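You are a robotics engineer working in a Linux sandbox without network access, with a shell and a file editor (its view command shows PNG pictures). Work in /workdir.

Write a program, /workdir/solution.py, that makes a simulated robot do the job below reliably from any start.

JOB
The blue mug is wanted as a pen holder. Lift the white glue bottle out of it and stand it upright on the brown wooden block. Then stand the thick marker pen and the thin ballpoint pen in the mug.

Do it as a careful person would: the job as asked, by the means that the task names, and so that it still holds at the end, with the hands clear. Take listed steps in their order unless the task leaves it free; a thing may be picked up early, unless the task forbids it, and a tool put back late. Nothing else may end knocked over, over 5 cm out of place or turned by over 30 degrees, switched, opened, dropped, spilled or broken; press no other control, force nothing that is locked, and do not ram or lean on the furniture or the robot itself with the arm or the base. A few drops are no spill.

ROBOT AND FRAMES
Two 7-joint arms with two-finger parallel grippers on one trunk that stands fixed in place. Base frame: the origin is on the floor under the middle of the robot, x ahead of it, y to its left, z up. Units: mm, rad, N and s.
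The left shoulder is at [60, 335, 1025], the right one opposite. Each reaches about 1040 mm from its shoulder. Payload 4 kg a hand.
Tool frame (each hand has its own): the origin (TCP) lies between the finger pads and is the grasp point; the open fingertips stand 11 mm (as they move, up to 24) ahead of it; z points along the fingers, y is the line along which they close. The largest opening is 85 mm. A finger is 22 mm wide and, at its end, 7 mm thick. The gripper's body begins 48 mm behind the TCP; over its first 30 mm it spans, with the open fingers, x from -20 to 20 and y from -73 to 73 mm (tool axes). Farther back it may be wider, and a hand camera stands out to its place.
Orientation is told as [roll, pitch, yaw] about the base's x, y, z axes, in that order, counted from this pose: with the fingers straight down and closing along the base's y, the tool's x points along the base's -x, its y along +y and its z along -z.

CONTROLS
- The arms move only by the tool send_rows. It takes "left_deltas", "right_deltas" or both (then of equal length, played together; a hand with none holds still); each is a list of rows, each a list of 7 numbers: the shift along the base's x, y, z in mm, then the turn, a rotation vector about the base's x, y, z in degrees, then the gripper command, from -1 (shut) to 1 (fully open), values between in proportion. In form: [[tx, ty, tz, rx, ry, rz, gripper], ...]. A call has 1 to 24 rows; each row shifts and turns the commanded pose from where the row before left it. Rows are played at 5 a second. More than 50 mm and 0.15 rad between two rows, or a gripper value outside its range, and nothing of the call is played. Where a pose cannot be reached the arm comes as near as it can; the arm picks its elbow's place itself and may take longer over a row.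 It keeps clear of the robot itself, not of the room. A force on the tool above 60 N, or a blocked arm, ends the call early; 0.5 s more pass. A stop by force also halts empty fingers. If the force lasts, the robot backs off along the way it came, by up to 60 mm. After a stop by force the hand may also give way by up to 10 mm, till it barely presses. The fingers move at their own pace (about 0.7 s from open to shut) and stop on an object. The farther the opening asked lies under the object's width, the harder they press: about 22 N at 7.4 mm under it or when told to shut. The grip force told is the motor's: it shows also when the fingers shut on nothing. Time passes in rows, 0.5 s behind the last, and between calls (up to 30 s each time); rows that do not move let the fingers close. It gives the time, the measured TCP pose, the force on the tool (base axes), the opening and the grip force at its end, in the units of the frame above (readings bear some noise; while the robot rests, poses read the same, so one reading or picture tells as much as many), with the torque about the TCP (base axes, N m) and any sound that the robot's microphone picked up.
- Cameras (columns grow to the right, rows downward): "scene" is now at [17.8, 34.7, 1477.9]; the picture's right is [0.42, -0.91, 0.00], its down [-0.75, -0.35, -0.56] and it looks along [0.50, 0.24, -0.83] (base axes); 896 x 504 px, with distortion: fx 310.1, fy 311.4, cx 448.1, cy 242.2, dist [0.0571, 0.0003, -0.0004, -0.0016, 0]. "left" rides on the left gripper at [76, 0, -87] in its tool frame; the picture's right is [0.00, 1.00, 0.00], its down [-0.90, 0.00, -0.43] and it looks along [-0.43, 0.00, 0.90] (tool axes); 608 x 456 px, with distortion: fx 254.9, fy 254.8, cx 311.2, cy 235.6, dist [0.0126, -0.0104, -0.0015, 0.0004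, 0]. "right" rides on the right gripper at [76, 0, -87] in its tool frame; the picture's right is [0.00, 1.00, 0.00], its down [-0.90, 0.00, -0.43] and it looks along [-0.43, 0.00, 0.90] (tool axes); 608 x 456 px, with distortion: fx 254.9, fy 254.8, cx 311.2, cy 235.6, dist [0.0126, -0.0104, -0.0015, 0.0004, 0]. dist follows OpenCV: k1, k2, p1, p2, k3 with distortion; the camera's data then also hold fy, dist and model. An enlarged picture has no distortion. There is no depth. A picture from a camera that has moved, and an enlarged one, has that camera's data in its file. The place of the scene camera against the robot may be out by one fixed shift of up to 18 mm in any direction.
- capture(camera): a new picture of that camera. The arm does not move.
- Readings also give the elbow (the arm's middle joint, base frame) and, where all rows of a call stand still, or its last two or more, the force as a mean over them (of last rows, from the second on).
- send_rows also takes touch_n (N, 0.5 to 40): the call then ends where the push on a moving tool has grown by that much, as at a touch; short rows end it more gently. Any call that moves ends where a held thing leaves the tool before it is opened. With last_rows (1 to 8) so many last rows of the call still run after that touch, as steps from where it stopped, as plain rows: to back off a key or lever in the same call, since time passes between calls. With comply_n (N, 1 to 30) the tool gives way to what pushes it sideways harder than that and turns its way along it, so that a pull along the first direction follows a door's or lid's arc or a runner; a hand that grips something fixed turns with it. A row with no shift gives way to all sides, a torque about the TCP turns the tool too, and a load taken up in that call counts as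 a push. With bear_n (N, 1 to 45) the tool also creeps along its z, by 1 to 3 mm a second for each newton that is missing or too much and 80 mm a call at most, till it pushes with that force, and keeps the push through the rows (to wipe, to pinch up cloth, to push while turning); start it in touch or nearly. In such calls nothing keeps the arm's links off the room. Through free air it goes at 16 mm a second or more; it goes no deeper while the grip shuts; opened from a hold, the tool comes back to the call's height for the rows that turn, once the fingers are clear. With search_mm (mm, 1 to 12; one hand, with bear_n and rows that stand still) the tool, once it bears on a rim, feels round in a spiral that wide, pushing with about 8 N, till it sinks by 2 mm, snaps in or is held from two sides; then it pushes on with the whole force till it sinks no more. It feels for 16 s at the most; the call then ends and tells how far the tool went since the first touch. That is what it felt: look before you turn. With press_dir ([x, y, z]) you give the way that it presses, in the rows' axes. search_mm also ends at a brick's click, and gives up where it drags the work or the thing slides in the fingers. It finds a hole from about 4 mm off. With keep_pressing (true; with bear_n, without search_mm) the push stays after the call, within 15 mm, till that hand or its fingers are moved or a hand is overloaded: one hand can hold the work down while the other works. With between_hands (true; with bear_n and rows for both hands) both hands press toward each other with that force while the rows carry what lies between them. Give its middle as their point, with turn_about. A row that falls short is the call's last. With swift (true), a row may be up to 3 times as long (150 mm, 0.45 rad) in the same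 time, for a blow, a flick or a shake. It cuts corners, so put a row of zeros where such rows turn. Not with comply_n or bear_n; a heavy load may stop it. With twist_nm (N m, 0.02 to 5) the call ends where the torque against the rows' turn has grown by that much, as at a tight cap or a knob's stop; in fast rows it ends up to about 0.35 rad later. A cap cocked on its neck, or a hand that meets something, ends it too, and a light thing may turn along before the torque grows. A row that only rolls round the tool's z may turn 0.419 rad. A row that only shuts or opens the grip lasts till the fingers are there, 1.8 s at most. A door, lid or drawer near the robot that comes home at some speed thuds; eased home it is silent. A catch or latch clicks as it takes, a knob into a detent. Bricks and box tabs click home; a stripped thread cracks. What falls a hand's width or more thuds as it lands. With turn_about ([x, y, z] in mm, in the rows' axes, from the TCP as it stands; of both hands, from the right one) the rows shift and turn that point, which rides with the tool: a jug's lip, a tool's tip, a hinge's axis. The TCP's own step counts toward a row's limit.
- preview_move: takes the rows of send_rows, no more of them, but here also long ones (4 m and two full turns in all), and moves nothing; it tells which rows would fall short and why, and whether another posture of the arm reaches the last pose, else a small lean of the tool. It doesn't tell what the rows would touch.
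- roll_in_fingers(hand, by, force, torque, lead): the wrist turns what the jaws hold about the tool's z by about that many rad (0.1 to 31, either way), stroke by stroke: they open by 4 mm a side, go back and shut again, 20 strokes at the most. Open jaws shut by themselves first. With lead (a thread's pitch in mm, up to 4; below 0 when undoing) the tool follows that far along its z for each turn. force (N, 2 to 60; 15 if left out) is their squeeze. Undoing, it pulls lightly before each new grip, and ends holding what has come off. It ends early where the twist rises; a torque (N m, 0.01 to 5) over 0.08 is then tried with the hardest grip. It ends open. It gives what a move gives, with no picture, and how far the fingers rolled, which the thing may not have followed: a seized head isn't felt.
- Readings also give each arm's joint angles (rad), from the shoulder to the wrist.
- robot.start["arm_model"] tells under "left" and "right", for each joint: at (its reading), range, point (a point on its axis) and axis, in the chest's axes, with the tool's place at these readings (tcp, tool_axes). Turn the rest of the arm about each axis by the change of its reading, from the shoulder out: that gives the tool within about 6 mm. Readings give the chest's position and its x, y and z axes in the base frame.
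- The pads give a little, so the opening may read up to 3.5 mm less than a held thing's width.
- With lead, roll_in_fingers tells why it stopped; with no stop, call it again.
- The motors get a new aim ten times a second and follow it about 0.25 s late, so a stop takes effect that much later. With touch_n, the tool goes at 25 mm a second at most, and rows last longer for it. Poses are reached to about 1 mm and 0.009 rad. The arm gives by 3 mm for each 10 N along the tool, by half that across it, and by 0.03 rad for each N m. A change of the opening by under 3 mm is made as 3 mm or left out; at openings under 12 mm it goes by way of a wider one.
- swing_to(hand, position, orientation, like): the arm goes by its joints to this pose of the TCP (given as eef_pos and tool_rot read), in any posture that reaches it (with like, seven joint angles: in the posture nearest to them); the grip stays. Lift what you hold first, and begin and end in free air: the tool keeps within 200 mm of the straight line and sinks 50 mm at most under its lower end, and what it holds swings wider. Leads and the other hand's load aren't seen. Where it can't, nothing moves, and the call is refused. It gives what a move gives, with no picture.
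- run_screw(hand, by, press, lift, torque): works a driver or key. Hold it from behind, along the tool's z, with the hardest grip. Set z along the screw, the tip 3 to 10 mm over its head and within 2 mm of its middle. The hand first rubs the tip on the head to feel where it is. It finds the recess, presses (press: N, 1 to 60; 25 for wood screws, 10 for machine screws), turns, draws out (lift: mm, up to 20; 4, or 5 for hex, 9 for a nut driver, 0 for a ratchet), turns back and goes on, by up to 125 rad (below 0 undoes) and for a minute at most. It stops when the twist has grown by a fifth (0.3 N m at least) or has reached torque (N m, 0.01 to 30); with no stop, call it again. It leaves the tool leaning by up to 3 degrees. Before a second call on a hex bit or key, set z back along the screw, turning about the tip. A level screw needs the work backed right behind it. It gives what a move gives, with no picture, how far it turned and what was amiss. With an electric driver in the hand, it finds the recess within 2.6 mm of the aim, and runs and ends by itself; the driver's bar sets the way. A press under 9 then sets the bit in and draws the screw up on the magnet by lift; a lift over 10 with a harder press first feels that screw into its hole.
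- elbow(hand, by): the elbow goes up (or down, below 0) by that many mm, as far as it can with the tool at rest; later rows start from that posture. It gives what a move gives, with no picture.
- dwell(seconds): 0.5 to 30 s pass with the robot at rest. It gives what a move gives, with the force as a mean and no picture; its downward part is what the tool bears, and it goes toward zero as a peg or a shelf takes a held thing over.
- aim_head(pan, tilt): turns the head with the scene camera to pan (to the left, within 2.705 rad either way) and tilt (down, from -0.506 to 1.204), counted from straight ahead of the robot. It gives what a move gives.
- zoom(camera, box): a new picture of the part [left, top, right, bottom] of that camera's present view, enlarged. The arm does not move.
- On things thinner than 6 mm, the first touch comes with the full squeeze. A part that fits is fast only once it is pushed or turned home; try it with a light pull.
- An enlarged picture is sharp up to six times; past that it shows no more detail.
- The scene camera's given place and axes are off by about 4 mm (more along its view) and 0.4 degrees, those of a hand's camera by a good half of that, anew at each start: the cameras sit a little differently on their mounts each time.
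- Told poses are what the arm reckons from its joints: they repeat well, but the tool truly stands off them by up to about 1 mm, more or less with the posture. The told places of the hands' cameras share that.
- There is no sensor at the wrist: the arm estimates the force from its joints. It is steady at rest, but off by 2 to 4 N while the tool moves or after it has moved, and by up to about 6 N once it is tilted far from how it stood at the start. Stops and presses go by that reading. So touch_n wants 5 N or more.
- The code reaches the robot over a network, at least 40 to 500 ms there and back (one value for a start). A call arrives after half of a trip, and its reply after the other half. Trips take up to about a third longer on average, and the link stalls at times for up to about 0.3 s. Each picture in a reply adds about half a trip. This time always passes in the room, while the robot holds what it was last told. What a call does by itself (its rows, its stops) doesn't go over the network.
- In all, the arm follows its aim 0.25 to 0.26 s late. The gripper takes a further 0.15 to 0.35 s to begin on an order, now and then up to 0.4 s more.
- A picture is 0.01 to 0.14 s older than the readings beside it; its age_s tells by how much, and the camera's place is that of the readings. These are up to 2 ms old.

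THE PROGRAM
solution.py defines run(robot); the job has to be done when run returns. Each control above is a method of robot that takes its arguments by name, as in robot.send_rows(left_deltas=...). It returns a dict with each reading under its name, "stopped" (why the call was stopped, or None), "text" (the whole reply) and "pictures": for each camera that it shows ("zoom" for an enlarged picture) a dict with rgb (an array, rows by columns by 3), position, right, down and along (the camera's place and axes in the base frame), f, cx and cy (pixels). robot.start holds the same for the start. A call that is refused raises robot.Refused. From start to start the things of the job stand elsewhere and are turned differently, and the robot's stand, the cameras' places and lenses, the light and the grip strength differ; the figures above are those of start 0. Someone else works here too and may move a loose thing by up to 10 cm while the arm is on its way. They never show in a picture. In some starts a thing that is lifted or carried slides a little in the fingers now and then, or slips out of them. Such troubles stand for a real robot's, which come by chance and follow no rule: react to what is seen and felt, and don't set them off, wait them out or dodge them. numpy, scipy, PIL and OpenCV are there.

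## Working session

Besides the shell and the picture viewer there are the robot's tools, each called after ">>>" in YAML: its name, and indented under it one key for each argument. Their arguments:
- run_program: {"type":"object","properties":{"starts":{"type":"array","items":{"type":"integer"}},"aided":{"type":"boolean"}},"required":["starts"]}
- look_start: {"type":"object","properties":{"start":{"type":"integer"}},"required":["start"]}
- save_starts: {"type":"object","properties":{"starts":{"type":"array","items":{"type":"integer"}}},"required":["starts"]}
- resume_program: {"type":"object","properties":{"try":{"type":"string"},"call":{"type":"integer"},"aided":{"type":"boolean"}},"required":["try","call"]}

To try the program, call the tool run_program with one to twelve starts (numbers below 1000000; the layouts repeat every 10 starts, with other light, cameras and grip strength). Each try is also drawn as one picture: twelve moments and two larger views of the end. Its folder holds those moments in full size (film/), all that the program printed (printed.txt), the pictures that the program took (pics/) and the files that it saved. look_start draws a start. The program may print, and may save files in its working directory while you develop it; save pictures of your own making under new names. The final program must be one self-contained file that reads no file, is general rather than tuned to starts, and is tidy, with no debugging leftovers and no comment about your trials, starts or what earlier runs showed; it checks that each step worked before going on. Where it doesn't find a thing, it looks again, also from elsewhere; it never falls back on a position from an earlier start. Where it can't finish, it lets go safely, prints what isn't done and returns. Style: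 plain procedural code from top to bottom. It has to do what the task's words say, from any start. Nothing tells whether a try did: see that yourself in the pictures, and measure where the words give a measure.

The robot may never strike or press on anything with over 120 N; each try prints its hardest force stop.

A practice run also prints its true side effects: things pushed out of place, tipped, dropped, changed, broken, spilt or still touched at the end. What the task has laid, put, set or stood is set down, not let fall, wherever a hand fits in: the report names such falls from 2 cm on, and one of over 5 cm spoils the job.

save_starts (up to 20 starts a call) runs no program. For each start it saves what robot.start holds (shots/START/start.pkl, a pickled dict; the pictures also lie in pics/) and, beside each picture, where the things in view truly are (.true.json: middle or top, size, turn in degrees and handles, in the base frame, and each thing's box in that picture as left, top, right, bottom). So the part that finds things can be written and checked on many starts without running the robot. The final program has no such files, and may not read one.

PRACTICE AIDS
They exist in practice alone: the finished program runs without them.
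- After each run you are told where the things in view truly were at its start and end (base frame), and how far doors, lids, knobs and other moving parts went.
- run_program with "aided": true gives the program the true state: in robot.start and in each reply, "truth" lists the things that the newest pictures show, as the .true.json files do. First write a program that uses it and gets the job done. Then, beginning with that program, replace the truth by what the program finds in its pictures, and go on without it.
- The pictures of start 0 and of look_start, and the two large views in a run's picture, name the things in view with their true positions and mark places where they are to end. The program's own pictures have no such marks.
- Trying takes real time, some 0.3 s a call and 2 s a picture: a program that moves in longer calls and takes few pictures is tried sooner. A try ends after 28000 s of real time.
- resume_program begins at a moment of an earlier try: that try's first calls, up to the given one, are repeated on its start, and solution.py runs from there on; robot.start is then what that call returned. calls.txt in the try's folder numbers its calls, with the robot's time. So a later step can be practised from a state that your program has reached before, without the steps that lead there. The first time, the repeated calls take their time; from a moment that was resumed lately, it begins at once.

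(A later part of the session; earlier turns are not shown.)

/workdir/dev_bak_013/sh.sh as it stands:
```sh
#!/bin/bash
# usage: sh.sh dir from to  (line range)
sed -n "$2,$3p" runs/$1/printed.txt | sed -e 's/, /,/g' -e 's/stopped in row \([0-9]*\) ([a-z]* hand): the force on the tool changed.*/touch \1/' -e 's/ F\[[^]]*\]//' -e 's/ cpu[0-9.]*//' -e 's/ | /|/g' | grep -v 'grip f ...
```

View /workdir/runs/028_start108/film.png

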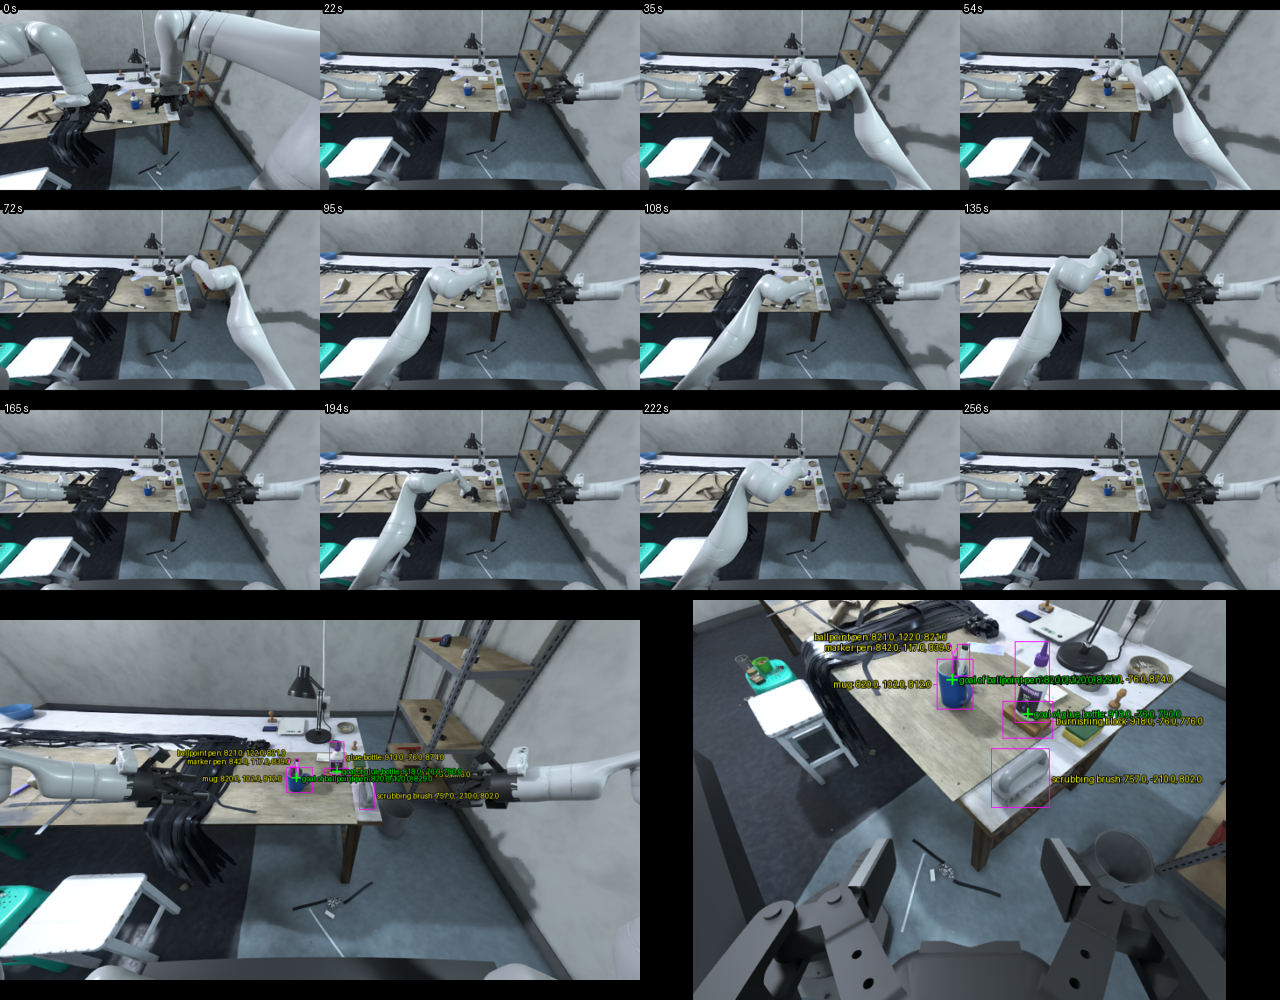

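>>> run_program:
  starts: [120,121,122,123,124,125,126,127,128,129,130,131]

```text
start 120: the program ran to its end; ended at 279 s after 139 calls; force stops 0; side effects: none; picture: runs/029_start120/film.png
truly, at the start (base frame, mm): glue bottle middle [770.0, 120.0, 859.0], turned -90.0 degrees; burnishing block middle [834.0, -59.0, 776.0], turned -85.0 degrees; marker pen middle [594.0, -38.0, 774.0], turned -115.0 degrees; mug middle [770.0, 102.0, 812.0], turned -90.0 degrees; ballpoint pen middle [670.0, -40.0, 769.0], turned -90.0 degrees; scrubbing brush middle [707.0, -210.0, 802.0], turned 0.0 degrees
truly, at the end (base frame, mm): glue bottle middle [831.0, -60.0, 874.0], turned -97.0 degrees; burnishing block middle [834.0, -59.0, 776.0], turned -85.0 degrees; marker pen middle [787.0, 109.0, 839.0], turned 146.0 degrees; mug middle [770.0, 102.0, 812.0], turned -90.0 degrees; ballpoint pen middle [746.0, 114.0, 830.0], turned 23.0 degrees; scrubbing brush middle [707.0, -210.0, 802.0], turned 0.0 degrees
truly, parts that move: desk lamp switch slides from 0 (shut) to 2 (open) mm: -0 at the start, -0 to -0 on the way, -0 at the end
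Done: the glue bottle stands on the block, and both pens stand in the mug.
real 391 cpu 65

start 121: the program ran to its end; ended at 382 s after 204 calls; force stops 0; side effects: none; picture: runs/029_start121/film.png
truly, at the start (base frame, mm): glue bottle middle [820.0, 120.0, 859.0], turned -90.0 degrees; burnishing block middle [866.0, -79.0, 776.0], turned -21.0 degrees; marker pen middle [677.0, 226.0, 774.0], turned -153.0 degrees; mug middle [820.0, 102.0, 812.0], turned -90.0 degrees; ballpoint pen middle [720.0, -40.0, 769.0], turned -90.0 degrees
truly, at the end (base frame, mm): glue bottle middle [868.0, -78.0, 874.0], turned -58.0 degrees; burnishing block middle [866.0, -79.0, 776.0], turned -21.0 degrees; marker pen middle [841.0, 115.0, 840.0], turned 9.0 degrees; mug middle [820.0, 102.0, 812.0], turned -90.0 degrees; ballpoint pen middle [808.0, 111.0, 831.0], turned -61.0 degrees; scrubbing brush middle [757.0, -210.0, 802.0], turned 0.0 degrees
truly, parts that move: desk lamp switch slides from 0 (shut) to 2 (open) mm: -0 at the start, -0 to -0 on the way, -0 at the end
The ballpoint has left the fingers.
The ballpoint has left the fingers.
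Done: the glue bottle stands on the block, and both pens stand in the mug.
real 488 cpu 100

start 122: the program ran to its end; ended at 229 s after 131 calls; force stops 0; side effects: none; picture: runs/029_start122/film.png
truly, at the start (base frame, mm): glue bottle middle [820.0, 70.0, 859.0], turned -90.0 degrees; burnishing block middle [917.0, 100.0, 776.0], turned -85.0 degrees; marker pen middle [641.0, -152.0, 774.0], turned 123.0 degrees; mug middle [820.0, 52.0, 812.0], turned -90.0 degrees; ballpoint pen middle [720.0, -90.0, 769.0], turned -90.0 degrees
truly, at the end (base frame, mm): glue bottle middle [919.0, 100.0, 874.0], turned -91.0 degrees; burnishing block middle [917.0, 100.0, 776.0], turned -85.0 degrees; marker pen middle [829.0, 86.0, 839.0], turned 64.0 degrees; mug middle [820.0, 52.0, 812.0], turned -90.0 degrees; ballpoint pen middle [827.0, 66.0, 822.0], turned -132.0 degrees; scrubbing brush middle [757.0, -260.0, 802.0], turned 0.0 degrees
truly, parts that move: desk lamp switch slides from 0 (shut) to 2 (open) mm: -0 at the start, -0 to -0 on the way, -0 at the end
Done: the glue bottle stands on the block, and both pens stand in the mug.
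real 361 cpu 61

start 123: the program ran to its end; ended at 263 s after 138 calls; force stops 0; side effects: none; picture: runs/029_start123/film.png
truly, at the start (base frame, mm): glue bottle middle [720.0, 70.0, 859.0], turned -90.0 degrees; burnishing block middle [715.0, -96.0, 776.0], turned -92.0 degrees; marker pen middle [561.0, -74.0, 774.0], turned 60.0 degrees; mug middle [720.0, 52.0, 812.0], turned -90.0 degrees; ballpoint pen middle [620.0, -90.0, 769.0], turned -90.0 degrees; scrubbing brush middle [657.0, -260.0, 802.0], turned 0.0 degrees
truly, at the end (base frame, mm): glue bottle middle [717.0, -95.0, 874.0], turned -100.0 degrees; burnishing block middle [716.0, -96.0, 776.0], turned -92.0 degrees; marker pen middle [741.0, 76.0, 839.0], turned -151.0 degrees; mug middle [720.0, 52.0, 812.0], turned -90.0 degrees; ballpoint pen middle [705.0, 53.0, 830.0], turned 66.0 degrees; scrubbing brush middle [657.0, -260.0, 802.0], turned 0.0 degrees; belt blank middle [690.0, 456.0, 737.0], its own corners [[1100.0, 464.0, 770.0], [486.0, 474.0, 771.0], [466.0, 453.0, 489.0], [1010.0, 433.0, 773.0]], 100% lying open; belt blank middle [703.0, 433.0, 733.0], its own corners [[1125.0, 423.0, 761.0], [496.0, 471.0, 765.0], [486.0, 376.0, 491.0], [1036.0, 398.0, 769.0]], 100% lying open; belt blank middle [687.0, 447.0, 726.0], its own corners [[1102.0, 452.0, 761.0], [476.0, 438.0, 618.0], [482.0, 370.0, 459.0], [1015.0, 421.0, 772.0]], 100% lying open; belt blank middle [702.0, 460.0, 734.0], its own corners [[1127.0, 455.0, 762.0], [471.0, 423.0, 489.0], [470.0, 405.0, 494.0], [1035.0, 434.0, 770.0]], 100% lying open; belt blank middle [723.0, 439.0, 731.0], its own corners [[1180.0, 432.0, 761.0], [491.0, 474.0, 764.0], [484.0, 380.0, 473.0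], [1119.0, 413.0, 766.0]], 100% lying open; belt blank middle [703.0, 432.0, 718.0], its own corners [[1143.0, 408.0, 761.0], [492.0, 462.0, 761.0], [488.0, 434.0, 418.0], [1083.0, 390.0, 761.0]], 100% lying open; belt blank middle [692.0, 498.0, 717.0], its own corners [[1063.0, 489.0, 772.0], [424.0, 524.0, 695.0], [422.0, 495.0, 389.0], [1152.0, 460.0, 766.0]], 100% lying open; belt blank middle [670.0, 447.0, 692.0], its own corners [[1093.0, 437.0, 769.0], [452.0, 493.0, 588.0], [455.0, 462.0, 319.0], [761.0, 398.0, 766.0]], 100% lying open; belt blank middle [720.0, 471.0, 730.0], its own corners [[1180.0, 468.0, 761.0], [470.0, 444.0, 463.0], [470.0, 426.0, 466.0], [1029.0, 449.0, 770.0]], 100% lying open; belt blank middle [692.0, 484.0, 718.0], its own corners [[707.0, 506.0, 766.0], [465.0, 487.0, 540.0], [470.0, 456.0, 410.0], [1044.0, 459.0, 770.0]], 100% lying open
Done: the glue bottle stands on the block, and both pens stand in the mug.
real 402 cpu 70

start 124: the program ran to its end; ended at 227 s after 127 calls; force stops 0; side effects: none; picture: runs/029_start124/film.png
truly, at the start (base frame, mm): glue bottle middle [720.0, 20.0, 859.0], turned -90.0 degrees; burnishing block middle [748.0, -173.0, 776.0], turned 145.0 degrees; marker pen middle [566.0, 81.0, 774.0], turned 113.0 degrees; mug middle [720.0, 2.0, 812.0], turned -90.0 degrees; ballpoint pen middle [620.0, -140.0, 769.0], turned -90.0 degrees; scrubbing brush middle [657.0, -310.0, 802.0], turned 0.0 degrees
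truly, at the end (base frame, mm): glue bottle middle [748.0, -172.0, 874.0], turned -69.0 degrees; burnishing block middle [748.0, -173.0, 776.0], turned 145.0 degrees; marker pen middle [738.0, 26.0, 839.0], turned -150.0 degrees; mug middle [720.0, 2.0, 812.0], turned -90.0 degrees; ballpoint pen middle [697.0, 10.0, 830.0], turned 8.0 degrees; scrubbing brush middle [657.0, -310.0, 802.0], turned 0.0 degrees; belt blank middle [690.0, 406.0, 737.0], its own corners [[1100.0, 413.0, 770.0], [486.0, 423.0, 771.0], [466.0, 403.0, 489.0], [1010.0, 383.0, 773.0]], 100% lying open; belt blank middle [687.0, 397.0, 726.0], its own corners [[1102.0, 402.0, 761.0], [476.0, 388.0, 618.0], [482.0, 320.0, 459.0], [1015.0, 371.0, 772.0]], 100% lying open; belt blank middle [702.0, 410.0, 734.0], its own corners [[1127.0, 405.0, 762.0], [471.0, 373.0, 489.0], [470.0, 355.0, 494.0], [1035.0, 384.0, 770.0]], 100% lying open; belt blank middle [703.0, 383.0, 733.0], its own corners [[1125.0, 373.0, 761.0], [496.0, 421.0, 765.0], [486.0, 326.0, 491.0], [1036.0, 348.0, 769.0]], 100% lying open; belt blank middle [692.0, 448.0, 717.0], its own corners [[1063.0, 438.0, 772.0], [424.0, 474.0, 695.0], [422.0, 445.0, 389.0], [1152.0, 410.0, 766.0]], 100% lying open; belt blank middle [723.0, 388.0, 731.0], its own corners [[1180.0, 381.0, 761.0], [491.0, 424.0, 764.0], [484.0, 330.0, 473.0], [1119.0, 363.0, 766.0]], 100% lying open; belt blank middle [701.0, 457.0, 718.0], its own corners [[1164.0, 472.0, 768.0], [425.0, 475.0, 404.0], [426.0, 457.0, 403.0], [983.0, 432.0, 770.0]], 100% lying open; belt blank middle [670.0, 397.0, 692.0], its own corners [[1093.0, 387.0, 769.0], [452.0, 443.0, 588.0], [455.0, 412.0, 319.0], [761.0, 348.0, 766.0]], 100% lying open; belt blank middle [692.0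, 433.0, 718.0], its own corners [[707.0, 456.0, 766.0], [465.0, 437.0, 540.0], [470.0, 406.0, 410.0], [1044.0, 409.0, 770.0]], 100% lying open; belt blank middle [703.0, 382.0, 718.0], its own corners [[1143.0, 358.0, 761.0], [492.0, 412.0, 761.0], [488.0, 384.0, 418.0], [1083.0, 339.0, 761.0]], 100% lying open
Done: the glue bottle stands on the block, and both pens stand in the mug.
real 345 cpu 56

start 125: the program ran to its end; ended at 231 s after 129 calls; force stops 0; side effects: none; picture: runs/029_start125/film.png
truly, at the start (base frame, mm): glue bottle middle [820.0, 70.0, 859.0], turned -90.0 degrees; burnishing block middle [887.0, -125.0, 776.0], turned 177.0 degrees; marker pen middle [634.0, -50.0, 774.0], turned 72.0 degrees; mug middle [820.0, 52.0, 812.0], turned -90.0 degrees; ballpoint pen middle [720.0, -90.0, 769.0], turned -90.0 degrees
truly, at the end (base frame, mm): glue bottle middle [889.0, -122.0, 874.0], turned -131.0 degrees; burnishing block middle [887.0, -125.0, 776.0], turned 177.0 degrees; marker pen middle [836.0, 85.0, 839.0], turned -141.0 degrees; mug middle [820.0, 52.0, 812.0], turned -90.0 degrees; ballpoint pen middle [841.0, 65.0, 828.0], turned -137.0 degrees; scrubbing brush middle [757.0, -260.0, 802.0], turned 0.0 degrees
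truly, parts that move: desk lamp switch slides from 0 (shut) to 2 (open) mm: -0 at the start, -0 to -0 on the way, -0 at the end
Done: the glue bottle stands on the block, and both pens stand in the mug.
real 369 cpu 63

start 126: the program ran to its end; ended at 246 s after 128 calls; force stops 0; side effects: none; picture: runs/029_start126/film.png
truly, at the start (base frame, mm): glue bottle middle [770.0, 20.0, 859.0], turned -90.0 degrees; burnishing block middle [894.0, -84.0, 776.0], turned 97.0 degrees; marker pen middle [585.0, 33.0, 774.0], turned -84.0 degrees; mug middle [770.0, 2.0, 812.0], turned -90.0 degrees; ballpoint pen middle [670.0, -140.0, 769.0], turned -90.0 degrees; scrubbing brush middle [707.0, -310.0, 802.0], turned 0.0 degrees
truly, at the end (base frame, mm): glue bottle middle [897.0, -84.0, 874.0], turned -93.0 degrees; burnishing block middle [894.0, -84.0, 776.0], turned 97.0 degrees; marker pen middle [789.0, 14.0, 839.0], turned 157.0 degrees; mug middle [770.0, 2.0, 812.0], turned -90.0 degrees; ballpoint pen middle [777.0, 3.0, 828.0], turned 145.0 degrees; scrubbing brush middle [707.0, -310.0, 802.0], turned 0.0 degrees; belt blank middle [740.0, 406.0, 737.0], its own corners [[1150.0, 413.0, 770.0], [536.0, 423.0, 771.0], [516.0, 403.0, 489.0], [1060.0, 383.0, 773.0]], 100% lying open; belt blank middle [737.0, 397.0, 726.0], its own corners [[1152.0, 402.0, 761.0], [526.0, 388.0, 618.0], [532.0, 320.0, 459.0], [1065.0, 371.0, 772.0]], 100% lying open
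truly, parts that move: desk lamp switch slides from 0 (shut) to 2 (open) mm: -0 at the start, -0 to -0 on the way, -0 at the end; kitchen scale tare button slides from 0 (shut) to 2 (open) mm: -0 at the start, -0 to -0 on the way, -0 at the end
Done: the glue bottle stands on the block, and both pens stand in the mug.
real 353 cpu 59

start 127: the program ran to its end; ended at 255 s after 137 calls; force stops 0; side effects: none; picture: runs/029_start127/film.png
truly, at the start (base frame, mm): glue bottle middle [770.0, 20.0, 859.0], turned -90.0 degrees; burnishing block middle [832.0, -177.0, 776.0], turned 155.0 degrees; marker pen middle [631.0, 42.0, 774.0], turned -123.0 degrees; mug middle [770.0, 2.0, 812.0], turned -90.0 degrees; ballpoint pen middle [670.0, -140.0, 769.0], turned -90.0 degrees
truly, at the end (base frame, mm): glue bottle middle [834.0, -177.0, 874.0], turned -137.0 degrees; burnishing block middle [832.0, -177.0, 776.0], turned 155.0 degrees; marker pen middle [790.0, 17.0, 839.0], turned -13.0 degrees; mug middle [770.0, 2.0, 812.0], turned -90.0 degrees; ballpoint pen middle [778.0, 5.0, 827.0], turned 166.0 degrees; scrubbing brush middle [707.0, -310.0, 802.0], turned 0.0 degrees; belt blank middle [740.0, 406.0, 737.0], its own corners [[1150.0, 413.0, 770.0], [536.0, 423.0, 771.0], [516.0, 403.0, 489.0], [1060.0, 383.0, 773.0]], 100% lying open; belt blank middle [737.0, 397.0, 726.0], its own corners [[1152.0, 402.0, 761.0], [526.0, 388.0, 618.0], [532.0, 320.0, 459.0], [1065.0, 371.0, 772.0]], 100% lying open
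truly, parts that move: desk lamp switch slides from 0 (shut) to 2 (open) mm: -0 at the start, -0 to -0 on the way, -0 at the end
Done: the glue bottle stands on the block, and both pens stand in the mug.
real 384 cpu 65

start 128: the program ran to its end; ended at 339 s after 194 calls; force stops 0; side effects: none; picture: runs/029_start128/film.png
truly, at the start (base frame, mm): glue bottle middle [820.0, 120.0, 859.0], turned -90.0 degrees; burnishing block middle [918.0, -76.0, 776.0], turned 91.0 degrees; marker pen middle [652.0, 195.0, 774.0], turned 74.0 degrees; mug middle [820.0, 102.0, 812.0], turned -90.0 degrees; ballpoint pen middle [720.0, -40.0, 769.0], turned -90.0 degrees
truly, at the end (base frame, mm): glue bottle middle [922.0, -74.0, 874.0], turned -87.0 degrees; burnishing block middle [918.0, -76.0, 776.0], turned 91.0 degrees; marker pen middle [828.0, 118.0, 839.0], turned 36.0 degrees; mug middle [820.0, 102.0, 812.0], turned -90.0 degrees; ballpoint pen middle [815.0, 113.0, 822.0], turned 121.0 degrees; scrubbing brush middle [757.0, -210.0, 802.0], turned 0.0 degrees
truly, parts that move: desk lamp switch slides from 0 (shut) to 2 (open) mm: -0 at the start, -0 to -0 on the way, -0 at the end
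The marker has left the fingers.
Done: the glue bottle stands on the block, and both pens stand in the mug.
real 446 cpu 81

start 129: the program ran to its end; ended at 277 s after 128 calls; force stops 0; side effects: none; picture: runs/029_start129/film.png
truly, at the start (base frame, mm): glue bottle middle [770.0, 70.0, 859.0], turned -90.0 degrees; burnishing block middle [852.0, -129.0, 776.0], turned 46.0 degrees; marker pen middle [681.0, 182.0, 774.0], turned 1.0 degrees; mug middle [770.0, 52.0, 812.0], turned -90.0 degrees; ballpoint pen middle [670.0, -90.0, 769.0], turned -90.0 degrees; scrubbing brush middle [707.0, -260.0, 802.0], turned 0.0 degrees
truly, at the end (base frame, mm): glue bottle middle [853.0, -127.0, 874.0], turned -112.0 degrees; burnishing block middle [852.0, -129.0, 776.0], turned 46.0 degrees; marker pen middle [788.0, 80.0, 839.0], turned -139.0 degrees; mug middle [770.0, 52.0, 812.0], turned -90.0 degrees; ballpoint pen middle [770.0, 65.0, 822.0], turned 148.0 degrees; scrubbing brush middle [707.0, -260.0, 802.0], turned 0.0 degrees
truly, parts that move: desk lamp switch slides from 0 (shut) to 2 (open) mm: -0 at the start, -0 to -0 on the way, -0 at the end
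Done: the glue bottle stands on the block, and both pens stand in the mug.
real 391 cpu 62

start 130: the program ran to its end; ended at 242 s after 136 calls; force stops 0; side effects: none; picture: runs/029_start130/film.png
truly, at the start (base frame, mm): glue bottle middle [770.0, 120.0, 859.0], turned -90.0 degrees; burnishing block middle [834.0, -59.0, 776.0], turned -85.0 degrees; marker pen middle [594.0, -38.0, 774.0], turned -115.0 degrees; mug middle [770.0, 102.0, 812.0], turned -90.0 degrees; ballpoint pen middle [670.0, -40.0, 769.0], turned -90.0 degrees
truly, at the end (base frame, mm): glue bottle middle [831.0, -60.0, 874.0], turned -97.0 degrees; burnishing block middle [834.0, -59.0, 776.0], turned -85.0 degrees; marker pen middle [790.0, 115.0, 839.0], turned -174.0 degrees; mug middle [770.0, 102.0, 812.0], turned -90.0 degrees; ballpoint pen middle [780.0, 134.0, 827.0], turned -167.0 degrees; scrubbing brush middle [707.0, -210.0, 802.0], turned 0.0 degrees
truly, parts that move: desk lamp switch slides from 0 (shut) to 2 (open) mm: -0 at the start, -0 to -0 on the way, -0 at the end
Done: the glue bottle stands on the block, and both pens stand in the mug.
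real 375 cpu 64

start 131: the program ran to its end; ended at 418 s after 207 calls; force stops 0; side effects: none; picture: runs/029_start131/film.png
truly, at the start (base frame, mm): glue bottle middle [820.0, 120.0, 859.0], turned -90.0 degrees; burnishing block middle [866.0, -79.0, 776.0], turned -21.0 degrees; marker pen middle [677.0, 226.0, 774.0], turned -153.0 degrees; mug middle [820.0, 102.0, 812.0], turned -90.0 degrees; ballpoint pen middle [720.0, -40.0, 769.0], turned -90.0 degrees
truly, at the end (base frame, mm): glue bottle middle [868.0, -79.0, 874.0], turned -60.0 degrees; burnishing block middle [866.0, -79.0, 776.0], turned -21.0 degrees; marker pen middle [839.0, 120.0, 839.0], turned 1.0 degrees; mug middle [820.0, 102.0, 812.0], turned -90.0 degrees; ballpoint pen middle [817.0, 147.0, 831.0], turned -59.0 degrees; scrubbing brush middle [763.0, -215.0, 802.0], turned 1.0 degrees
truly, parts that move: desk lamp switch slides from 0 (shut) to 2 (open) mm: -0 at the start, -0 to -0 on the way, -0 at the end
Done: the glue bottle stands on the block, and both pens stand in the mug.
real 531 cpu 107
```

```bash
cd /workdir; cat dev/sh.sh; cut -c1-235 runs/029_start131/log.txt | sed -n '28,175p'
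```

```text
#!/bin/bash
# usage: sh.sh dir from to  (line range)
sed -n "$2,$3p" runs/$1/log.txt | sed -e 's/, /,/g' -e 's/stopped in row \([0-9]*\) ([a-z]* hand): the force on the tool changed.*/touch \1/' -e 's/ F\[[^]]*\]//' -e 's/ cpu[0-9.]*//' -e 's/ | /|/g' | grep -v 'grip foot' | cut -c1-230
   t70 l n1 [860, -77, 934, -16, 0, 50] w55.8 F[0.3, 0.6, 0.1] q[0.7, 1.1, 0.6, 0.8, -0.6, 0.5, -0.0]  
   t73 l n10 [839, -70, 981, -16, 0, 50] w55.8 F[-1.1, 1.3, 0.0] q[0.8, 1.0, 0.6, 0.9, -0.5, 0.5, -0.0]  
   t78 l n20 [480, 339, 1081, -50, 0, 55] w55.8 F[-0.3, 0.5, -0.6] q[-0.5, 0.2, 0.2, 2.0, -1.1, 1.2, 2.1]  
   t80 l n1 [480, 339, 1081, -50, 0, 55] w85.3 F[-0.5, 0.8, -0.2] q[-0.5, 0.2, 0.2, 2.0, -1.1, 1.2, 2.1]  
   SWING elbow left [-0.5, 0.2, 0.2, 2.0, -1.1, 1.2, 2.1] None
LOOK6 tb764.7 cpu2.0  | mug m0.89 s1.9 | bot m0.78 s1.7 | blo m0.89 s1.1 | mar m0.70 s2.3 | bal m0.60 s2.0
CLOSE_IN {'marker'} None
  plan left cost1.53 goal[627, 195, 792, -153, 0, -36] ('left', 1, 36, 0, 20)  cpu1.4
   t91 l n21 [627, 195, 904, -152, 0, -36] w38.1 F[-0.2, -0.1, -0.3] q[0.7, 0.6, 0.3, 1.8, 0.7, 0.5, 1.6]  
LOOK7 tb763.0 cpu1.6  | mug m0.90 s2.2 | bot m0.79 s1.3 | blo m0.91 s1.0 | mar m0.65 s1.9 | bal m0.65 s2.0
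  plan left cost1.55 goal[625, 194, 790, -153, 0, -36] ('left', 1, 36, 0, 20)  cpu0.4
   t98 l n8 [625, 194, 835, -153, 0, -36] w38.1 F[0.5, -0.6, 0.1] q[0.8, 0.7, 0.4, 1.8, 0.7, 0.4, 1.5]  
LOOK8 tb763.0 cpu1.1  | mug m0.89 s1.4 | bot m0.79 s1.3 | blo m0.91 s0.9 | mar m0.67 s1.8 | bal m0.62 s1.6
  plan left cost1.55 goal[625, 195, 790, -153, 0, -36] ('left', 1, 36, 0, 20)  cpu0.3
   t102 l n1 [625, 194, 835, -153, 0, -36] w38.1 F[0.4, -0.5, -0.4] q[0.8, 0.7, 0.4, 1.8, 0.7, 0.3, 1.5]  
   t104 l n9 [626, 196, 802, -153, 0, -36] w38.1 F[0.8, -0.7, -1.3] q[0.8, 0.8, 0.5, 1.8, 0.8, 0.3, 1.4]  
   t109 l n24 [625, 195, 790, -153, 0, -36] w38.1 F[-0.6, 0.0, -0.3] q[0.8, 0.9, 0.5, 1.8, 0.8, 0.2, 1.4] STOP stopped in row 16 (left hand): the force on the tool changed by as much as  
   t110 l n2 [626, 195, 792, -153, 0, -36] w38.1 F[-0.5, -0.1, -1.3] q[0.8, 0.9, 0.5, 1.8, 0.8, 0.2, 1.4]  
   t112 l n1 [626, 195, 792, -153, 0, -36] w20.1 F[-0.5, -0.7, -1.0] q[0.8, 0.9, 0.5, 1.8, 0.8, 0.2, 1.4]  
   t113 l n4 [625, 195, 817, -153, 0, -36] w20.1 F[-0.9, 0.1, -1.1] q[0.8, 0.8, 0.4, 1.8, 0.8, 0.3, 1.4]  
LOOK9 tb764.8 cpu1.3  | mug m0.89 s1.3 | bot m0.79 s1.3 | blo m0.91 s0.9 | mar held m0.65 s1.1 @[680, 221, 798] y-153 e1 | bal m0.61 s1.6
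   grip foot [-92.5  -2.   91.4] top [15.8 -2.  10.8] axis [ 45.9   0.  -34.2]
CLOSE_IN {'mug'} marker
  plan left cost1.25 goal[827, 123, 902, -15, -2, 44]  [ 0.5 -2.3  9.1  0.8  1.5 -0.8] cpu0.6
   t123 l n24 [707, 161, 903, -90, -1, 11] w20.1 F[0.2, -1.1, -0.9] q[0.1, 1.0, -0.1, 0.7, -0.1, 1.4, 1.4]  
   t128 l n24 [838, 125, 1015, -21, -2, 41] w20.1 F[-1.2, -0.6, -0.3] q[0.2, 0.8, 0.1, 1.0, -0.4, 0.6, 0.4]  
   t130 l n2 [846, 122, 1017, -15, -3, 44] w20.1 F[-1.0, 1.2, -0.8] q[0.3, 0.8, 0.2, 1.1, -0.3, 0.6, 0.2]  
LOOK10 tb764.8 cpu1.8  | mug m0.89 s1.6 | bot m0.74 s2.3 | blo m0.88 s1.6 | mar held m0.58 s1.9 @[853, 119, 953] y0 e80 | bal m0.58 s1.3
   grip foot [-92.5  -2.   91.4] top [15.8 -2.  10.8] axis [ 45.9   0.  -34.2]
  plan left cost0.55 goal[826, 123, 902, -15, -2, 44]  [ 0.5 -2.3  9.1  0.8  1.5 -0.8] cpu0.6
   t134 l n1 [845, 124, 1016, -15, -2, 44] w20.1 F[-0.6, 0.6, -0.3] q[0.3, 0.8, 0.2, 1.1, -0.3, 0.5, 0.2]  
   t141 l n24 [830, 123, 923, -15, -2, 44] w20.1 F[0.2, -0.3, -0.4] q[0.3, 0.8, 0.1, 1.3, -0.4, 0.3, 0.3]  
   t142 l n2 [829, 123, 914, -15, -2, 44] w20.1 F[-0.1, 0.5, 0.6] q[0.3, 0.8, 0.1, 1.3, -0.4, 0.3, 0.3]  
   t146 l n13 [826, 123, 904, -15, -2, 44] w20.1 F[-0.4, -0.5, 1.3] q[0.3, 0.9, 0.1, 1.3, -0.4, 0.2, 0.3]  
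LOOK11 tb764.9 cpu1.2  | mug m0.90 s1.5 | bot m0.71 s1.8 | blo m0.88 s1.6 | mar held m0.51 s0.9 @[834, 120, 840] y-2 e80 | bal m0.62 s1.4
   grip foot [-92.5  -2.   91.4] top [15.8 -2.  10.8] axis [ 45.9   0.  -34.2]
   t150 l n1 [826, 123, 902, -15, -2, 44] w29.9 F[-0.8, 0.0, 0.5] q[0.3, 0.9, 0.1, 1.3, -0.4, 0.2, 0.3]  
   t152 l n10 [806, 129, 956, -15, -2, 44] w29.9 F[0.8, 0.9, -0.4] q[0.3, 0.7, 0.1, 1.4, -0.4, 0.3, 0.3]  
   t156 l n14 [480, 340, 1080, -50, 0, 55] w29.9 F[-0.3, 0.9, 0.5] q[-1.2, 0.2, -0.6, 2.0, -1.0, 1.1, 2.0]  
   t158 l n1 [481, 340, 1080, -50, 0, 55] w85.3 F[-0.6, 0.6, 0.9] q[-1.2, 0.2, -0.6, 2.0, -1.0, 1.1, 2.0]  
   SWING elbow left [-1.2, 0.2, -0.6, 2.0, -1.0, 1.1, 2.0] None
LOOK12 tb764.9 cpu1.8  | mug m0.90 s2.5 | bot m0.77 s2.0 | blo m0.89 s1.3 | mar m0.62 s1.5 @[837, 120, 838] y2 e70 | bal m0.61 s2.3
CLOSE_IN {'ballpoint'} None
  plan left cost1.88 goal[719, 15, 792, 91, 0, -36] ('left', -1, 36, 0, 20)  cpu1.6
   t171 l n24 [687, 44, 965, 81, 0, -29] w28.9 F[0.3, -1.1, -0.2] q[0.2, 1.0, -0.0, 0.6, -0.5, 1.5, -1.6]  
   t172 l n2 [719, 15, 963, 91, 0, -36] w28.9 F[-0.3, 0.0, -0.1] q[0.2, 1.0, -0.1, 0.7, -0.6, 1.3, -1.7]  
LOOK13 tb764.9 cpu2.0  | mug m0.87 s1.8 | bot m0.76 s2.3 | blo m0.89 s1.4 | mar UNSEEN m0.17 s0.7 | bal m0.63 s2.3
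  plan left cost1.95 goal[719, 14, 792, 90, 0, -36] ('left', -1, 36, 0, 20)  cpu0.4
   t182 l n13 [719, 14, 837, 90, 0, -36] w28.9 F[0.4, -0.1, 0.1] q[0.2, 1.1, -0.1, 0.8, -0.6, 1.1, -1.5]  
LOOK14 tb764.9 cpu2.5  | mug m0.73 s0.3 | bot m0.72 s1.6 | blo m0.87 s1.7 | mar m0.50 s0.4 | bal m0.74 s2.1 @[791, -9, 769] y-84 e0
  NO PLAN
   t192 l n24 [545, 250, 1014, -12, 0, 30] w28.9 F[0.3, -0.1, -0.2] q[-0.1, 0.2, -0.3, 1.9, 0.0, 0.5, 0.0]  
   t195 l n7 [481, 340, 1080, -50, 0, 55] w28.9 F[0.3, 0.3, 0.0] q[-1.3, 0.3, -0.8, 2.0, -0.9, 1.0, 2.0]  
   t197 l n1 [481, 340, 1080, -50, 0, 55] w85.3 F[0.3, 0.4, -0.1] q[-1.3, 0.3, -0.8, 2.0, -0.9, 1.0, 2.0]  
   SWING elbow left [-1.0, 0.2, -0.3, 2.0, -1.0, 1.2, 2.0] None
LOOK15 tb764.9 cpu2.5  | mug m0.90 s2.1 | bot m0.78 s2.1 | blo m0.90 s1.2 | mar m0.63 s1.4 | bal m0.73 s2.2
CLOSE_IN {'ballpoint'} None
  plan right cost16.55 goal[785, 32, 791, 81, 0, 45] ('right', -1, -45, -15, 12)  cpu7.7
   t215 r n16 [753, 24, 1011, 80, 0, 45] w24.1 F[0.4, -2.7, 0.3] q[0.3, 1.0, 0.2, 0.6, -0.9, 1.3, 1.4]  
LOOK16 tb764.9 cpu3.3  | mug m0.85 s1.7 | bot m0.71 s0.5 | blo m0.86 s0.4 | mar m0.44 s1.7 | bal m0.67 s1.1
  plan right cost16.33 goal[785, 32, 791, 80, 0, 45] ('right', -1, -45, -15, 12)  cpu0.4
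   t229 r n19 [784, 31, 836, 80, 0, 45] w24.1 F[-0.7, -0.6, 0.5] q[0.2, 1.3, 0.1, 0.6, -0.9, 1.1, 1.6]  
LOOK17 tb765.0 cpu3.2  | mug m0.88 s2.2 | bot UNSEEN m0.60 s0.1 | blo UNSEEN m0.75 s0.2 | mar m0.68 s1.6 @[838, 120, 839] y5 e74 | bal m0.66 s1.2
  plan right cost15.80 goal[786, 31, 791, 81, 0, 45] ('right', -1, -45, -15, 12)  cpu0.4
   t235 r n1 [780, 30, 835, 81, 0, 45] w24.1 F[0.2, -0.7, 0.9] q[0.2, 1.3, 0.1, 0.6, -0.9, 1.1, 1.6]  
   t237 r n9 [785, 32, 804, 81, 0, 45] w24.1 F[0.2, -2.4, 0.1] q[0.2, 1.3, 0.1, 0.6, -1.0, 1.1, 1.6]  
   t242 r n24 [786, 32, 790, 81, 0, 45] w24.1 F[-0.3, -2.8, 1.2] q[0.2, 1.4, 0.1, 0.6, -1.0, 1.1, 1.6] STOP stopped in row 20 (right hand): the force on the tool changed by as much as 
   t243 r n1 [786, 32, 790, 81, 0, 45] w24.1 F[0.1, -2.5, 0.0] q[0.2, 1.4, 0.1, 0.6, -1.0, 1.1, 1.6]  
   t245 r n1 [786, 32, 791, 81, 0, 45] w9.2 F[-0.1, -2.0, -0.4] q[0.2, 1.3, 0.1, 0.6, -1.0, 1.1, 1.6]  
   t247 r n5 [783, 16, 817, 81, 0, 45] w9.2 F[-0.5, -1.2, 0.7] q[0.2, 1.3, 0.1, 0.6, -1.0, 1.1, 1.6]  
LOOK18 tb765.3 cpu3.5  | mug m0.90 s2.4 | bot m0.77 s0.3 | blo UNSEEN m0.82 s0.1 | mar m0.67 s1.6 | bal held m0.90 s0.5 @[775, -25, 795] y-99 e-4
   grip foot [-89.3  -1.  -53.7] top [-0.4 -1.  24. ] axis [-43.1  -0.  -37.7]
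CLOSE_IN {'mug'} ballpoint
  NO PLAN
CLOSE_IN set() ballpoint
  plan right cost8.81 goal[672, -124, 802, 110, 0, 50]  [ 100.     0.    80.7  -75.2 -216.6    0. ] cpu0.7
   t260 r n24 [717, -67, 910, 95, 0, 48] w8.8 F[0.1, -1.2, 1.4] q[0.1, 1.1, 0.1, 0.8, -0.9, 1.4, 1.8]  
   t262 r n5 [672, -125, 917, 110, 0, 51] w8.8 F[0.0, -0.4, 1.6] q[-0.0, 1.2, 0.0, 0.6, -0.8, 1.7, 2.0]  
LOOK19 tb765.4 cpu2.8  | mug m0.89 s2.4 | bot m0.74 s1.7 | blo m0.83 s0.6 | mar m0.63 s1.5 | bal held m0.53 s0.3 @[684, -163, 892] y-70 e-10
   grip foot [-89.3  -1.  -53.7] top [-0.4 -1.  24. ] axis [-43.1  -0.  -37.7]
  plan right cost8.11 goal[672, -124, 802, 110, 0, 50]  [ 100.     0.    80.7  -75.2 -216.6    0. ] cpu0.9
   t271 r n9 [671, -124, 836, 111, 0, 50] w8.8 F[1.3, -2.3, 1.1] q[-0.0, 1.3, 0.0, 0.7, -0.8, 1.6, 2.1]  
LOOK20 tb765.4 cpu2.0  | mug m0.91 s1.9 | bot m0.74 s1.5 | blo m0.91 s1.6 | mar m0.58 s1.0 | bal held m0.17 s0.3 @[684, -162, 811] y-69 e-9
   grip foot [-89.3  -1.  -53.7] top [-0.4 -1.  24. ] axis [-43.1   0.  -37.7]
  plan right cost8.11 goal[672, -124, 802, 110, 0, 50]  [ 100.     0.    80.7  -75.2 -216.6    0. ] cpu0.6
   t276 r n1 [671, -124, 838, 111, 0, 50] w8.8 F[1.0, -2.2, 0.6] q[-0.0, 1.3, 0.0, 0.7, -0.8, 1.6, 2.1]  
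   t278 r n6 [672, -125, 831, 110, 0, 50] w8.8 F[0.5, -1.2, 3.3] q[-0.0, 1.3, 0.0, 0.7, -0.8, 1.6, 2.1] STOP stopped in row 4 (right hand): the force on the tool changed by as much as  
   t279 r n1 [672, -124, 837, 111, 0, 51] w8.8 F[0.5, -2.9, 1.2] q[-0.0, 1.3, 0.0, 0.7, -0.8, 1.6, 2.1]  
LOOK21 tb765.4 cpu2.3  | mug m0.92 s1.9 | bot m0.74 s1.5 | blo m0.91 s1.6 | mar m0.57 s1.0 | bal held m0.11 s0.3
   grip foot [-89.3  -1.  -53.7] top [-0.4 -1.  24. ] axis [-43.1   0.  -37.7]
CLOSE_IN set() ballpoint
  plan right cost8.81 goal[672, -124, 802, 110, 0, 50]  [ 100.     0.    80.7  -75.2 -216.6    0. ] cpu0.7
   t284 r n1 [671, -124, 838, 110, 0, 50] w8.8 F[0.4, -2.7, 1.5] q[-0.0, 1.3, 0.0, 0.7, -0.8, 1.6, 2.1]  
   t286 r n6 [672, -124, 830, 110, 0, 50] w8.8 F[0.4, -2.7, 2.4] q[-0.0, 1.3, 0.0, 0.7, -0.8, 1.6, 2.1] STOP stopped in row 5 (right hand): the force on the tool changed by as much as  
   t287 r n1 [671, -125, 837, 111, 0, 51] w8.8 F[0.8, -2.6, 0.7] q[-0.0, 1.3, 0.0, 0.7, -0.8, 1.6, 2.1]  
LOOK22 tb765.4 cpu2.3  | mug m0.92 s1.9 | bot m0.74 s1.5 | blo m0.91 s1.6 | mar m0.57 s1.0 | bal held m0.07 s0.3
   grip foot [-89.3  -1.  -53.7] top [-0.4 -1.  24. ] axis [-43.1   0.  -37.7]
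CLOSE_IN set() ballpoint
  plan right cost8.81 goal[672, -124, 802, 110, 0, 50]  [ 100.     0.    80.7  -75.2 -216.6    0. ] cpu0.9
   t293 r n1 [671, -124, 838, 111, 0, 51] w8.8 F[0.0, -2.0, 2.1] q[-0.0, 1.3, 0.0, 0.7, -0.8, 1.6, 2.1]  
   t295 r n6 [673, -124, 829, 110, 0, 50] w8.8 F[0.7, -2.8, 3.0] q[-0.0, 1.3, 0.0, 0.7, -0.8, 1.6, 2.1] STOP stopped in row 5 (right hand): the force on the tool changed by as much as  
   t296 r n2 [670, -124, 837, 110, 0, 51] w8.8 F[0.9, -3.6, 1.5] q[-0.0, 1.3, 0.0, 0.7, -0.8, 1.6, 2.1]  
LOOK23 tb765.4 cpu2.2  | mug m0.92 s1.9 | bot m0.74 s1.5 | blo m0.90 s1.6 | mar m0.57 s1.0 | bal held m0.20 s0.3
   grip foot [-89.3  -1.  -53.7] top [-0.4 -1.  24. ] axis [-43.1   0.  -37.7]
CLOSE_IN set() ballpoint
  plan right cost8.81 goal[672, -124, 802, 110, 0, 50]  [ 100.     0.    80.7  -75.2 -216.6    0. ] cpu0.9
   t301 r n1 [672, -124, 838, 110, 0, 51] w8.8 F[0.7, -3.8, 1.3] q[-0.0, 1.3, 0.0, 0.7, -0.8, 1.6, 2.1]  
   t303 r n6 [673, -125, 829, 110, 0, 49] w8.8 F[0.5, -2.7, 3.5] q[-0.0, 1.3, 0.0, 0.7, -0.8, 1.6, 2.1] STOP stopped in row 6 (right hand): the force on the tool changed by as much as  
   t304 r n2 [670, -123, 837, 111, 0, 51] w8.8 F[1.3, -2.2, 2.0] q[-0.0, 1.3, 0.0, 0.7, -0.8, 1.6, 2.1]  
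LOOK24 tb765.4 cpu1.8  | mug m0.92 s1.9 | bot m0.73 s1.5 | blo m0.91 s1.6 | mar m0.58 s1.0 | bal held m0.13 s0.3
   grip foot [-89.3  -1.  -53.7] top [-0.4 -1.  24. ] axis [-43.1   0.  -37.7]
   t310 r n24 [671, -123, 831, 110, 0, 51] w8.8 F[0.3, -2.9, 3.2] q[-0.0, 1.3, 0.0, 0.7, -0.8, 1.6, 2.1] STOP stopped in row 7 (right hand): the force on the tool changed by as much as  
   t311 r n1 [671, -124, 831, 111, 0, 51] w33.7 F[0.0, -2.7, 3.0] q[-0.0, 1.3, 0.0, 0.7, -0.8, 1.6, 2.1]  
   t313 r n1 [670, -124, 836, 111, 1, 52] w33.7 F[0.5, -2.4, 0.9] q[-0.0, 1.3, 0.0, 0.6, -0.8, 1.6, 2.1]  
   t317 r n18 [480, -340, 1080, 50, 0, 55] w33.7 F[-0.4, -1.3, -0.2] q[-0.3, 0.2, 0.4, 2.0, -1.1, 1.3, 2.1]  
   t319 r n1 [480, -340, 1081, 50, 0, 55] w85.3 F[-0.7, -1.3, -0.1] q[-0.3, 0.2, 0.4, 2.0, -1.1, 1.3, 2.1]  
   SWING elbow right [-0.3, 0.2, 0.4, 2.0, -1.1, 1.3, 2.1] None
LOOK25 tb765.4 cpu3.2  | mug m0.90 s2.2 | bot m0.74 s2.3 | blo m0.84 s1.7 | mar m0.58 s1.4 | bal m0.47 s2.7 @[630, -146, 770] y-130 e0
CLOSE_IN {'ballpoint'} None
  plan left cost3.75 goal[664, -101, 792, 80, 0, -36] ('left', -1, 36, 30, 20)  cpu1.7
   t333 l n24 [652, -96, 958, 80, 0, -36] w35.7 F[0.1, -0.6, 1.1] q[0.4, 1.0, -0.0, 0.7, -0.6, 1.4, -1.7]  
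LOOK26 tb765.4 cpu1.9  | mug m0.88 s1.0 | bot m0.72 s1.0 | blo m0.90 s1.5 | mar UNSEEN m0.23 s0.5 | bal m0.55 s2.2
  plan left cost3.75 goal[663, -101, 792, 79, 0, -36] ('left', -1, 36, 30, 20)  cpu0.3
   t344 l n13 [663, -101, 838, 79, 0, -36] w35.7 F[-0.6, -0.6, 0.5] q[0.4, 1.2, -0.0, 0.7, -0.6, 1.2, -1.5]  
LOOK27 tb765.4 cpu3.3  | mug m0.87 s0.9 | bot m0.72 s1.4 | blo m0.88 s0.9 | mar m0.56 s0.8 | bal m0.49 s2.8
  plan left cost3.75 goal[663, -101, 792, 79, 0, -36] ('left', -1, 36, 30, 20)  cpu0.3
   t350 l n1 [663, -102, 837, 80, 0, -36] w35.7 F[-1.1, -0.9, 0.7] q[0.4, 1.2, -0.0, 0.7, -0.6, 1.2, -1.5]  
   t352 l n9 [662, -102, 804, 79, 0, -36] w35.7 F[0.4, -0.4, 0.9] q[0.4, 1.2, -0.1, 0.7, -0.6, 1.1, -1.5]  
   t357 l n24 [663, -102, 790, 79, 0, -36] w35.7 F[0.0, 0.4, 1.2] q[0.4, 1.2, -0.1, 0.7, -0.6, 1.1, -1.5] STOP stopped in row 21 (left hand): the force on the tool changed by as much as  
   t359 l n2 [662, -102, 793, 80, 0, -36] w35.7 F[0.1, -0.6, -0.8] q[0.4, 1.2, -0.1, 0.8, -0.6, 1.1, -1.5]  
   t360 l n1 [662, -102, 793, 80, 0, -36] w9.2 F[0.3, -0.7, 1.2] q[0.4, 1.2, -0.1, 0.8, -0.6, 1.1, -1.5]  
   t363 l n4 [662, -101, 816, 80, 0, -36] w9.2 F[0.3, 0.6, 0.0] q[0.4, 1.2, -0.1, 0.8, -0.6, 1.1, -1.5]  
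LOOK28 tb765.5 cpu2.2  | mug m0.87 s1.0 | bot m0.73 s1.4 | blo m0.83 s0.7 | mar m0.60 s0.7 | bal held m0.49 s1.8 @[652, -156, 793] y-100 e0
   grip foot [-79.7   0.   86. ] top [16.   0.  16.9] axis [-46.4   0.   33.6]
CLOSE_IN {'mug'} ballpoint
  plan left cost4.56 goal[796, 129, 894, 29, -1, 56]  [43.6 -0.9 -1.6 -1.2 20.1  6.9] cpu0.8
   t373 l n24 [694, 67, 898, 56, -1, 20] w9.2 F[0.5, -0.4, -0.2] q[0.7, 1.0, 0.4, 0.7, 0.0, 1.4, -1.4]  
   t378 l n19 [793, 128, 1046, 29, -1, 56] w9.2 F[0.6, 0.3, -1.2] q[0.8, 0.9, 0.6, 1.1, 0.5, 0.8, -1.3]  
LOOK29 tb765.5 cpu2.1  | mug m0.89 s1.1 | bot m0.80 s1.6 | blo m0.90 s0.7 | mar m0.62 s0.6 | bal held m0.38 s1.3 @[815, 140, 990] y-2 e-88
   grip foot [-79.7  -0.   86. ] top [16.  -0.  16.9] axis [-46.4   0.   33.6]
  plan left cost3.72 goal[796, 130, 894, 29, -1, 56]  [43.6 -0.9 -1.6 -1.2 20.1  6.9] cpu1.0
   t385 l n6 [792, 130, 999, 29, -1, 56] w8.8 F[-0.1, 0.0, -0.7] q[0.9, 0.9, 0.7, 1.2, 0.5, 0.7, -1.4]  
LOOK30 tb765.5 cpu2.1  | mug m0.89 s1.0 | bot m0.73 s1.4 | blo m0.88 s0.7 | mar m0.62 s0.8 | bal held m0.60 s0.9 @[812, 140, 947] y16 e-87
   grip foot [-77.2   1.   83.6] top [16.   1.  11.3] axis [-45.3   0.   35.1]
  plan left cost4.38 goal[799, 132, 891, 29, -1, 54]  [43.6 -0.9 -1.6 -1.2 20.1  6.9] cpu1.0
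   t391 l n1 [796, 132, 997, 30, -1, 54] w8.8 F[-0.3, 0.0, -0.3] q[0.8, 0.9, 0.6, 1.1, 0.5, 0.7, -1.4]  
   t396 l n24 [798, 132, 904, 29, -1, 54] w8.8 F[-0.1, 0.3, 0.4] q[0.9, 1.0, 0.7, 1.2, 0.5, 0.6, -1.5]  
   t400 l n13 [800, 132, 891, 29, -1, 54] w8.8 F[0.0, 0.0, -0.4] q[0.9, 1.1, 0.7, 1.2, 0.5, 0.6, -1.5]  
```

```bash
cd /workdir; cat dev/re2.py; cat dev/rp.py | head -40
```

```text
# replays the looks of a run in sequence with the present vision code
exec(open('dev/rp.py').read())
run=sys.argv[1]; last=int(sys.argv[2]) if len(sys.argv)>2 else 999; quiet=len(sys.argv)>3
w,d=load(f'runs/{run}/look00.pkl'); V0=[take_view(w,c) for c in CAMERAS]; print(run,find_bench(w,V0),round(w.table,1))
for k,f in enumerate(sorted(glob.glob(f'runs/{run}/look*.pkl'))[1:last+1]):
    v,d=load(f); w.read,w.arms,w.robot=v.read,v.arms,v.robot
    if w.held and not v.held and v.poses.get(w.held.name) is not None: w.poses[w.held.name]=v.poses[w.held.name]
    if w.held and not v.held and w.held.name not in v.poses: del w.poses[w.held.name]
    if not (w.held and v.held): w.held=v.held
    seen=look(w)
    if k==0:
        keep_backdrop(w,w.views[0])
    cv2.imwrite(f'my/re{run[-2:]}_{k+1:02d}.jpg',np.hstack([overlay(w,d,x) for x in w.views]))
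    r=report(w,d,seen); parts=r.split(' | ')
    if quiet:
        def bad(p):
            m=p.split(' d[')
            return ('UNSEEN' in p and not 's0.0' in p) or 'held' in p or (len(m)>1 and max(abs(int(x)) for x in m[1][:-1].split(','))>4)
        parts=[p for p in parts[1:] if bad(p)]
        if parts: print(k+1,' | '.join(parts),f'e{np.degrees(np.arcsin(w.poses[w.held.name][2,2].clip(-1,1))):.0f}' if w.held else '')
    else: print(k+1,r)
import pickle,glob,time,sys,json,copy
exec(open('dev/clean.py').read())
np.set_printoptions(precision=1,suppress=True,linewidth=220)
NM={'mug':'mug','bottle':'glue bottle','block':'burnishing block','marker':'marker pen','ballpoint':'ballpoint pen'}
def load(f):
    d=pickle.load(open(f,'rb'))
    for p in d['pics'].values(): p['rgb']=cv2.imdecode(p['rgb'],1)
    b=d['before']
    w=SimpleNamespace(backdrop=None,read=d['read'],arms=d['arms'],poses=dict(b['poses']),held=b['held'] and SimpleNamespace(**b['held']),belief=b['belief'],table=b['table'],
        cameras={k:SimpleNamespace(**v) for k,v in b['cameras'].items()})
    w.robot=SimpleNamespace(zoom=lambda camera,box:{'pictures':{'zoom':d['pics'][camera]}})
    return w,d
def true_pose(w,n,t):
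    tb,w.table=w.table,765.; c=np.array(t['centre'][:2]); a=np.radians(t['yaw'])
    if n=='mug': c=c-18*np.array([np.cos(a),np.sin(a)])
    p=resting_pose(w,n,n in PENS,[*c,a*60]); w.table=tb
    if n in PENS: p[:2,3]+=c-on_axis(p,LENGTH[n]/2)[:2]
    return p
def overlay(w,d,view):
    im=d['pics'][view.camera]['rgb'][...,::-1].copy(); im[~view.free]=im[~view.free]//4*3+np.uint8([0,0,50])
    for n,p in w.poses.items():
        for _,c in PARTS[n]:
            px,dd=project(view,carry(p,c))
            if dd.min()>15: cv2.polylines(im,[outline(px)],True,(0,255,0),1,cv2.LINE_AA,shift=4)
    return cv2.resize(im,(int(im.shape[1]*456/im.shape[0]),456))
def report(w,d,seen):
    s=''
    for n in PARTS:
        if n not in w.poses: s+=f' | {n[:3]} NONE'; continue
        p=w.poses[n]; fit=judge(evidence_for(w,n,w.views),n,p); c=on_axis(p,LENGTH[n]/2) if n in LENGTH else p[:3,3]
        s+=f" | {n[:3]}{'' if n in seen else ' held' if w.held and w.held.name==n else ' UNSEEN'} m{fit.match:.2f} s{fit.shown:.1f}"
        t=d['truth'].get(NM[n])
        if t:
            if n=='mug': c=carry(p,np.array([[18.,0,47]]))[0]
            if n=='block': c=c+11*UP
            s+=f" d{(c-t['centre']).round().astype(int).tolist()}".replace(', ',',')
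    return f'tb{w.table:.1f}'+s
```

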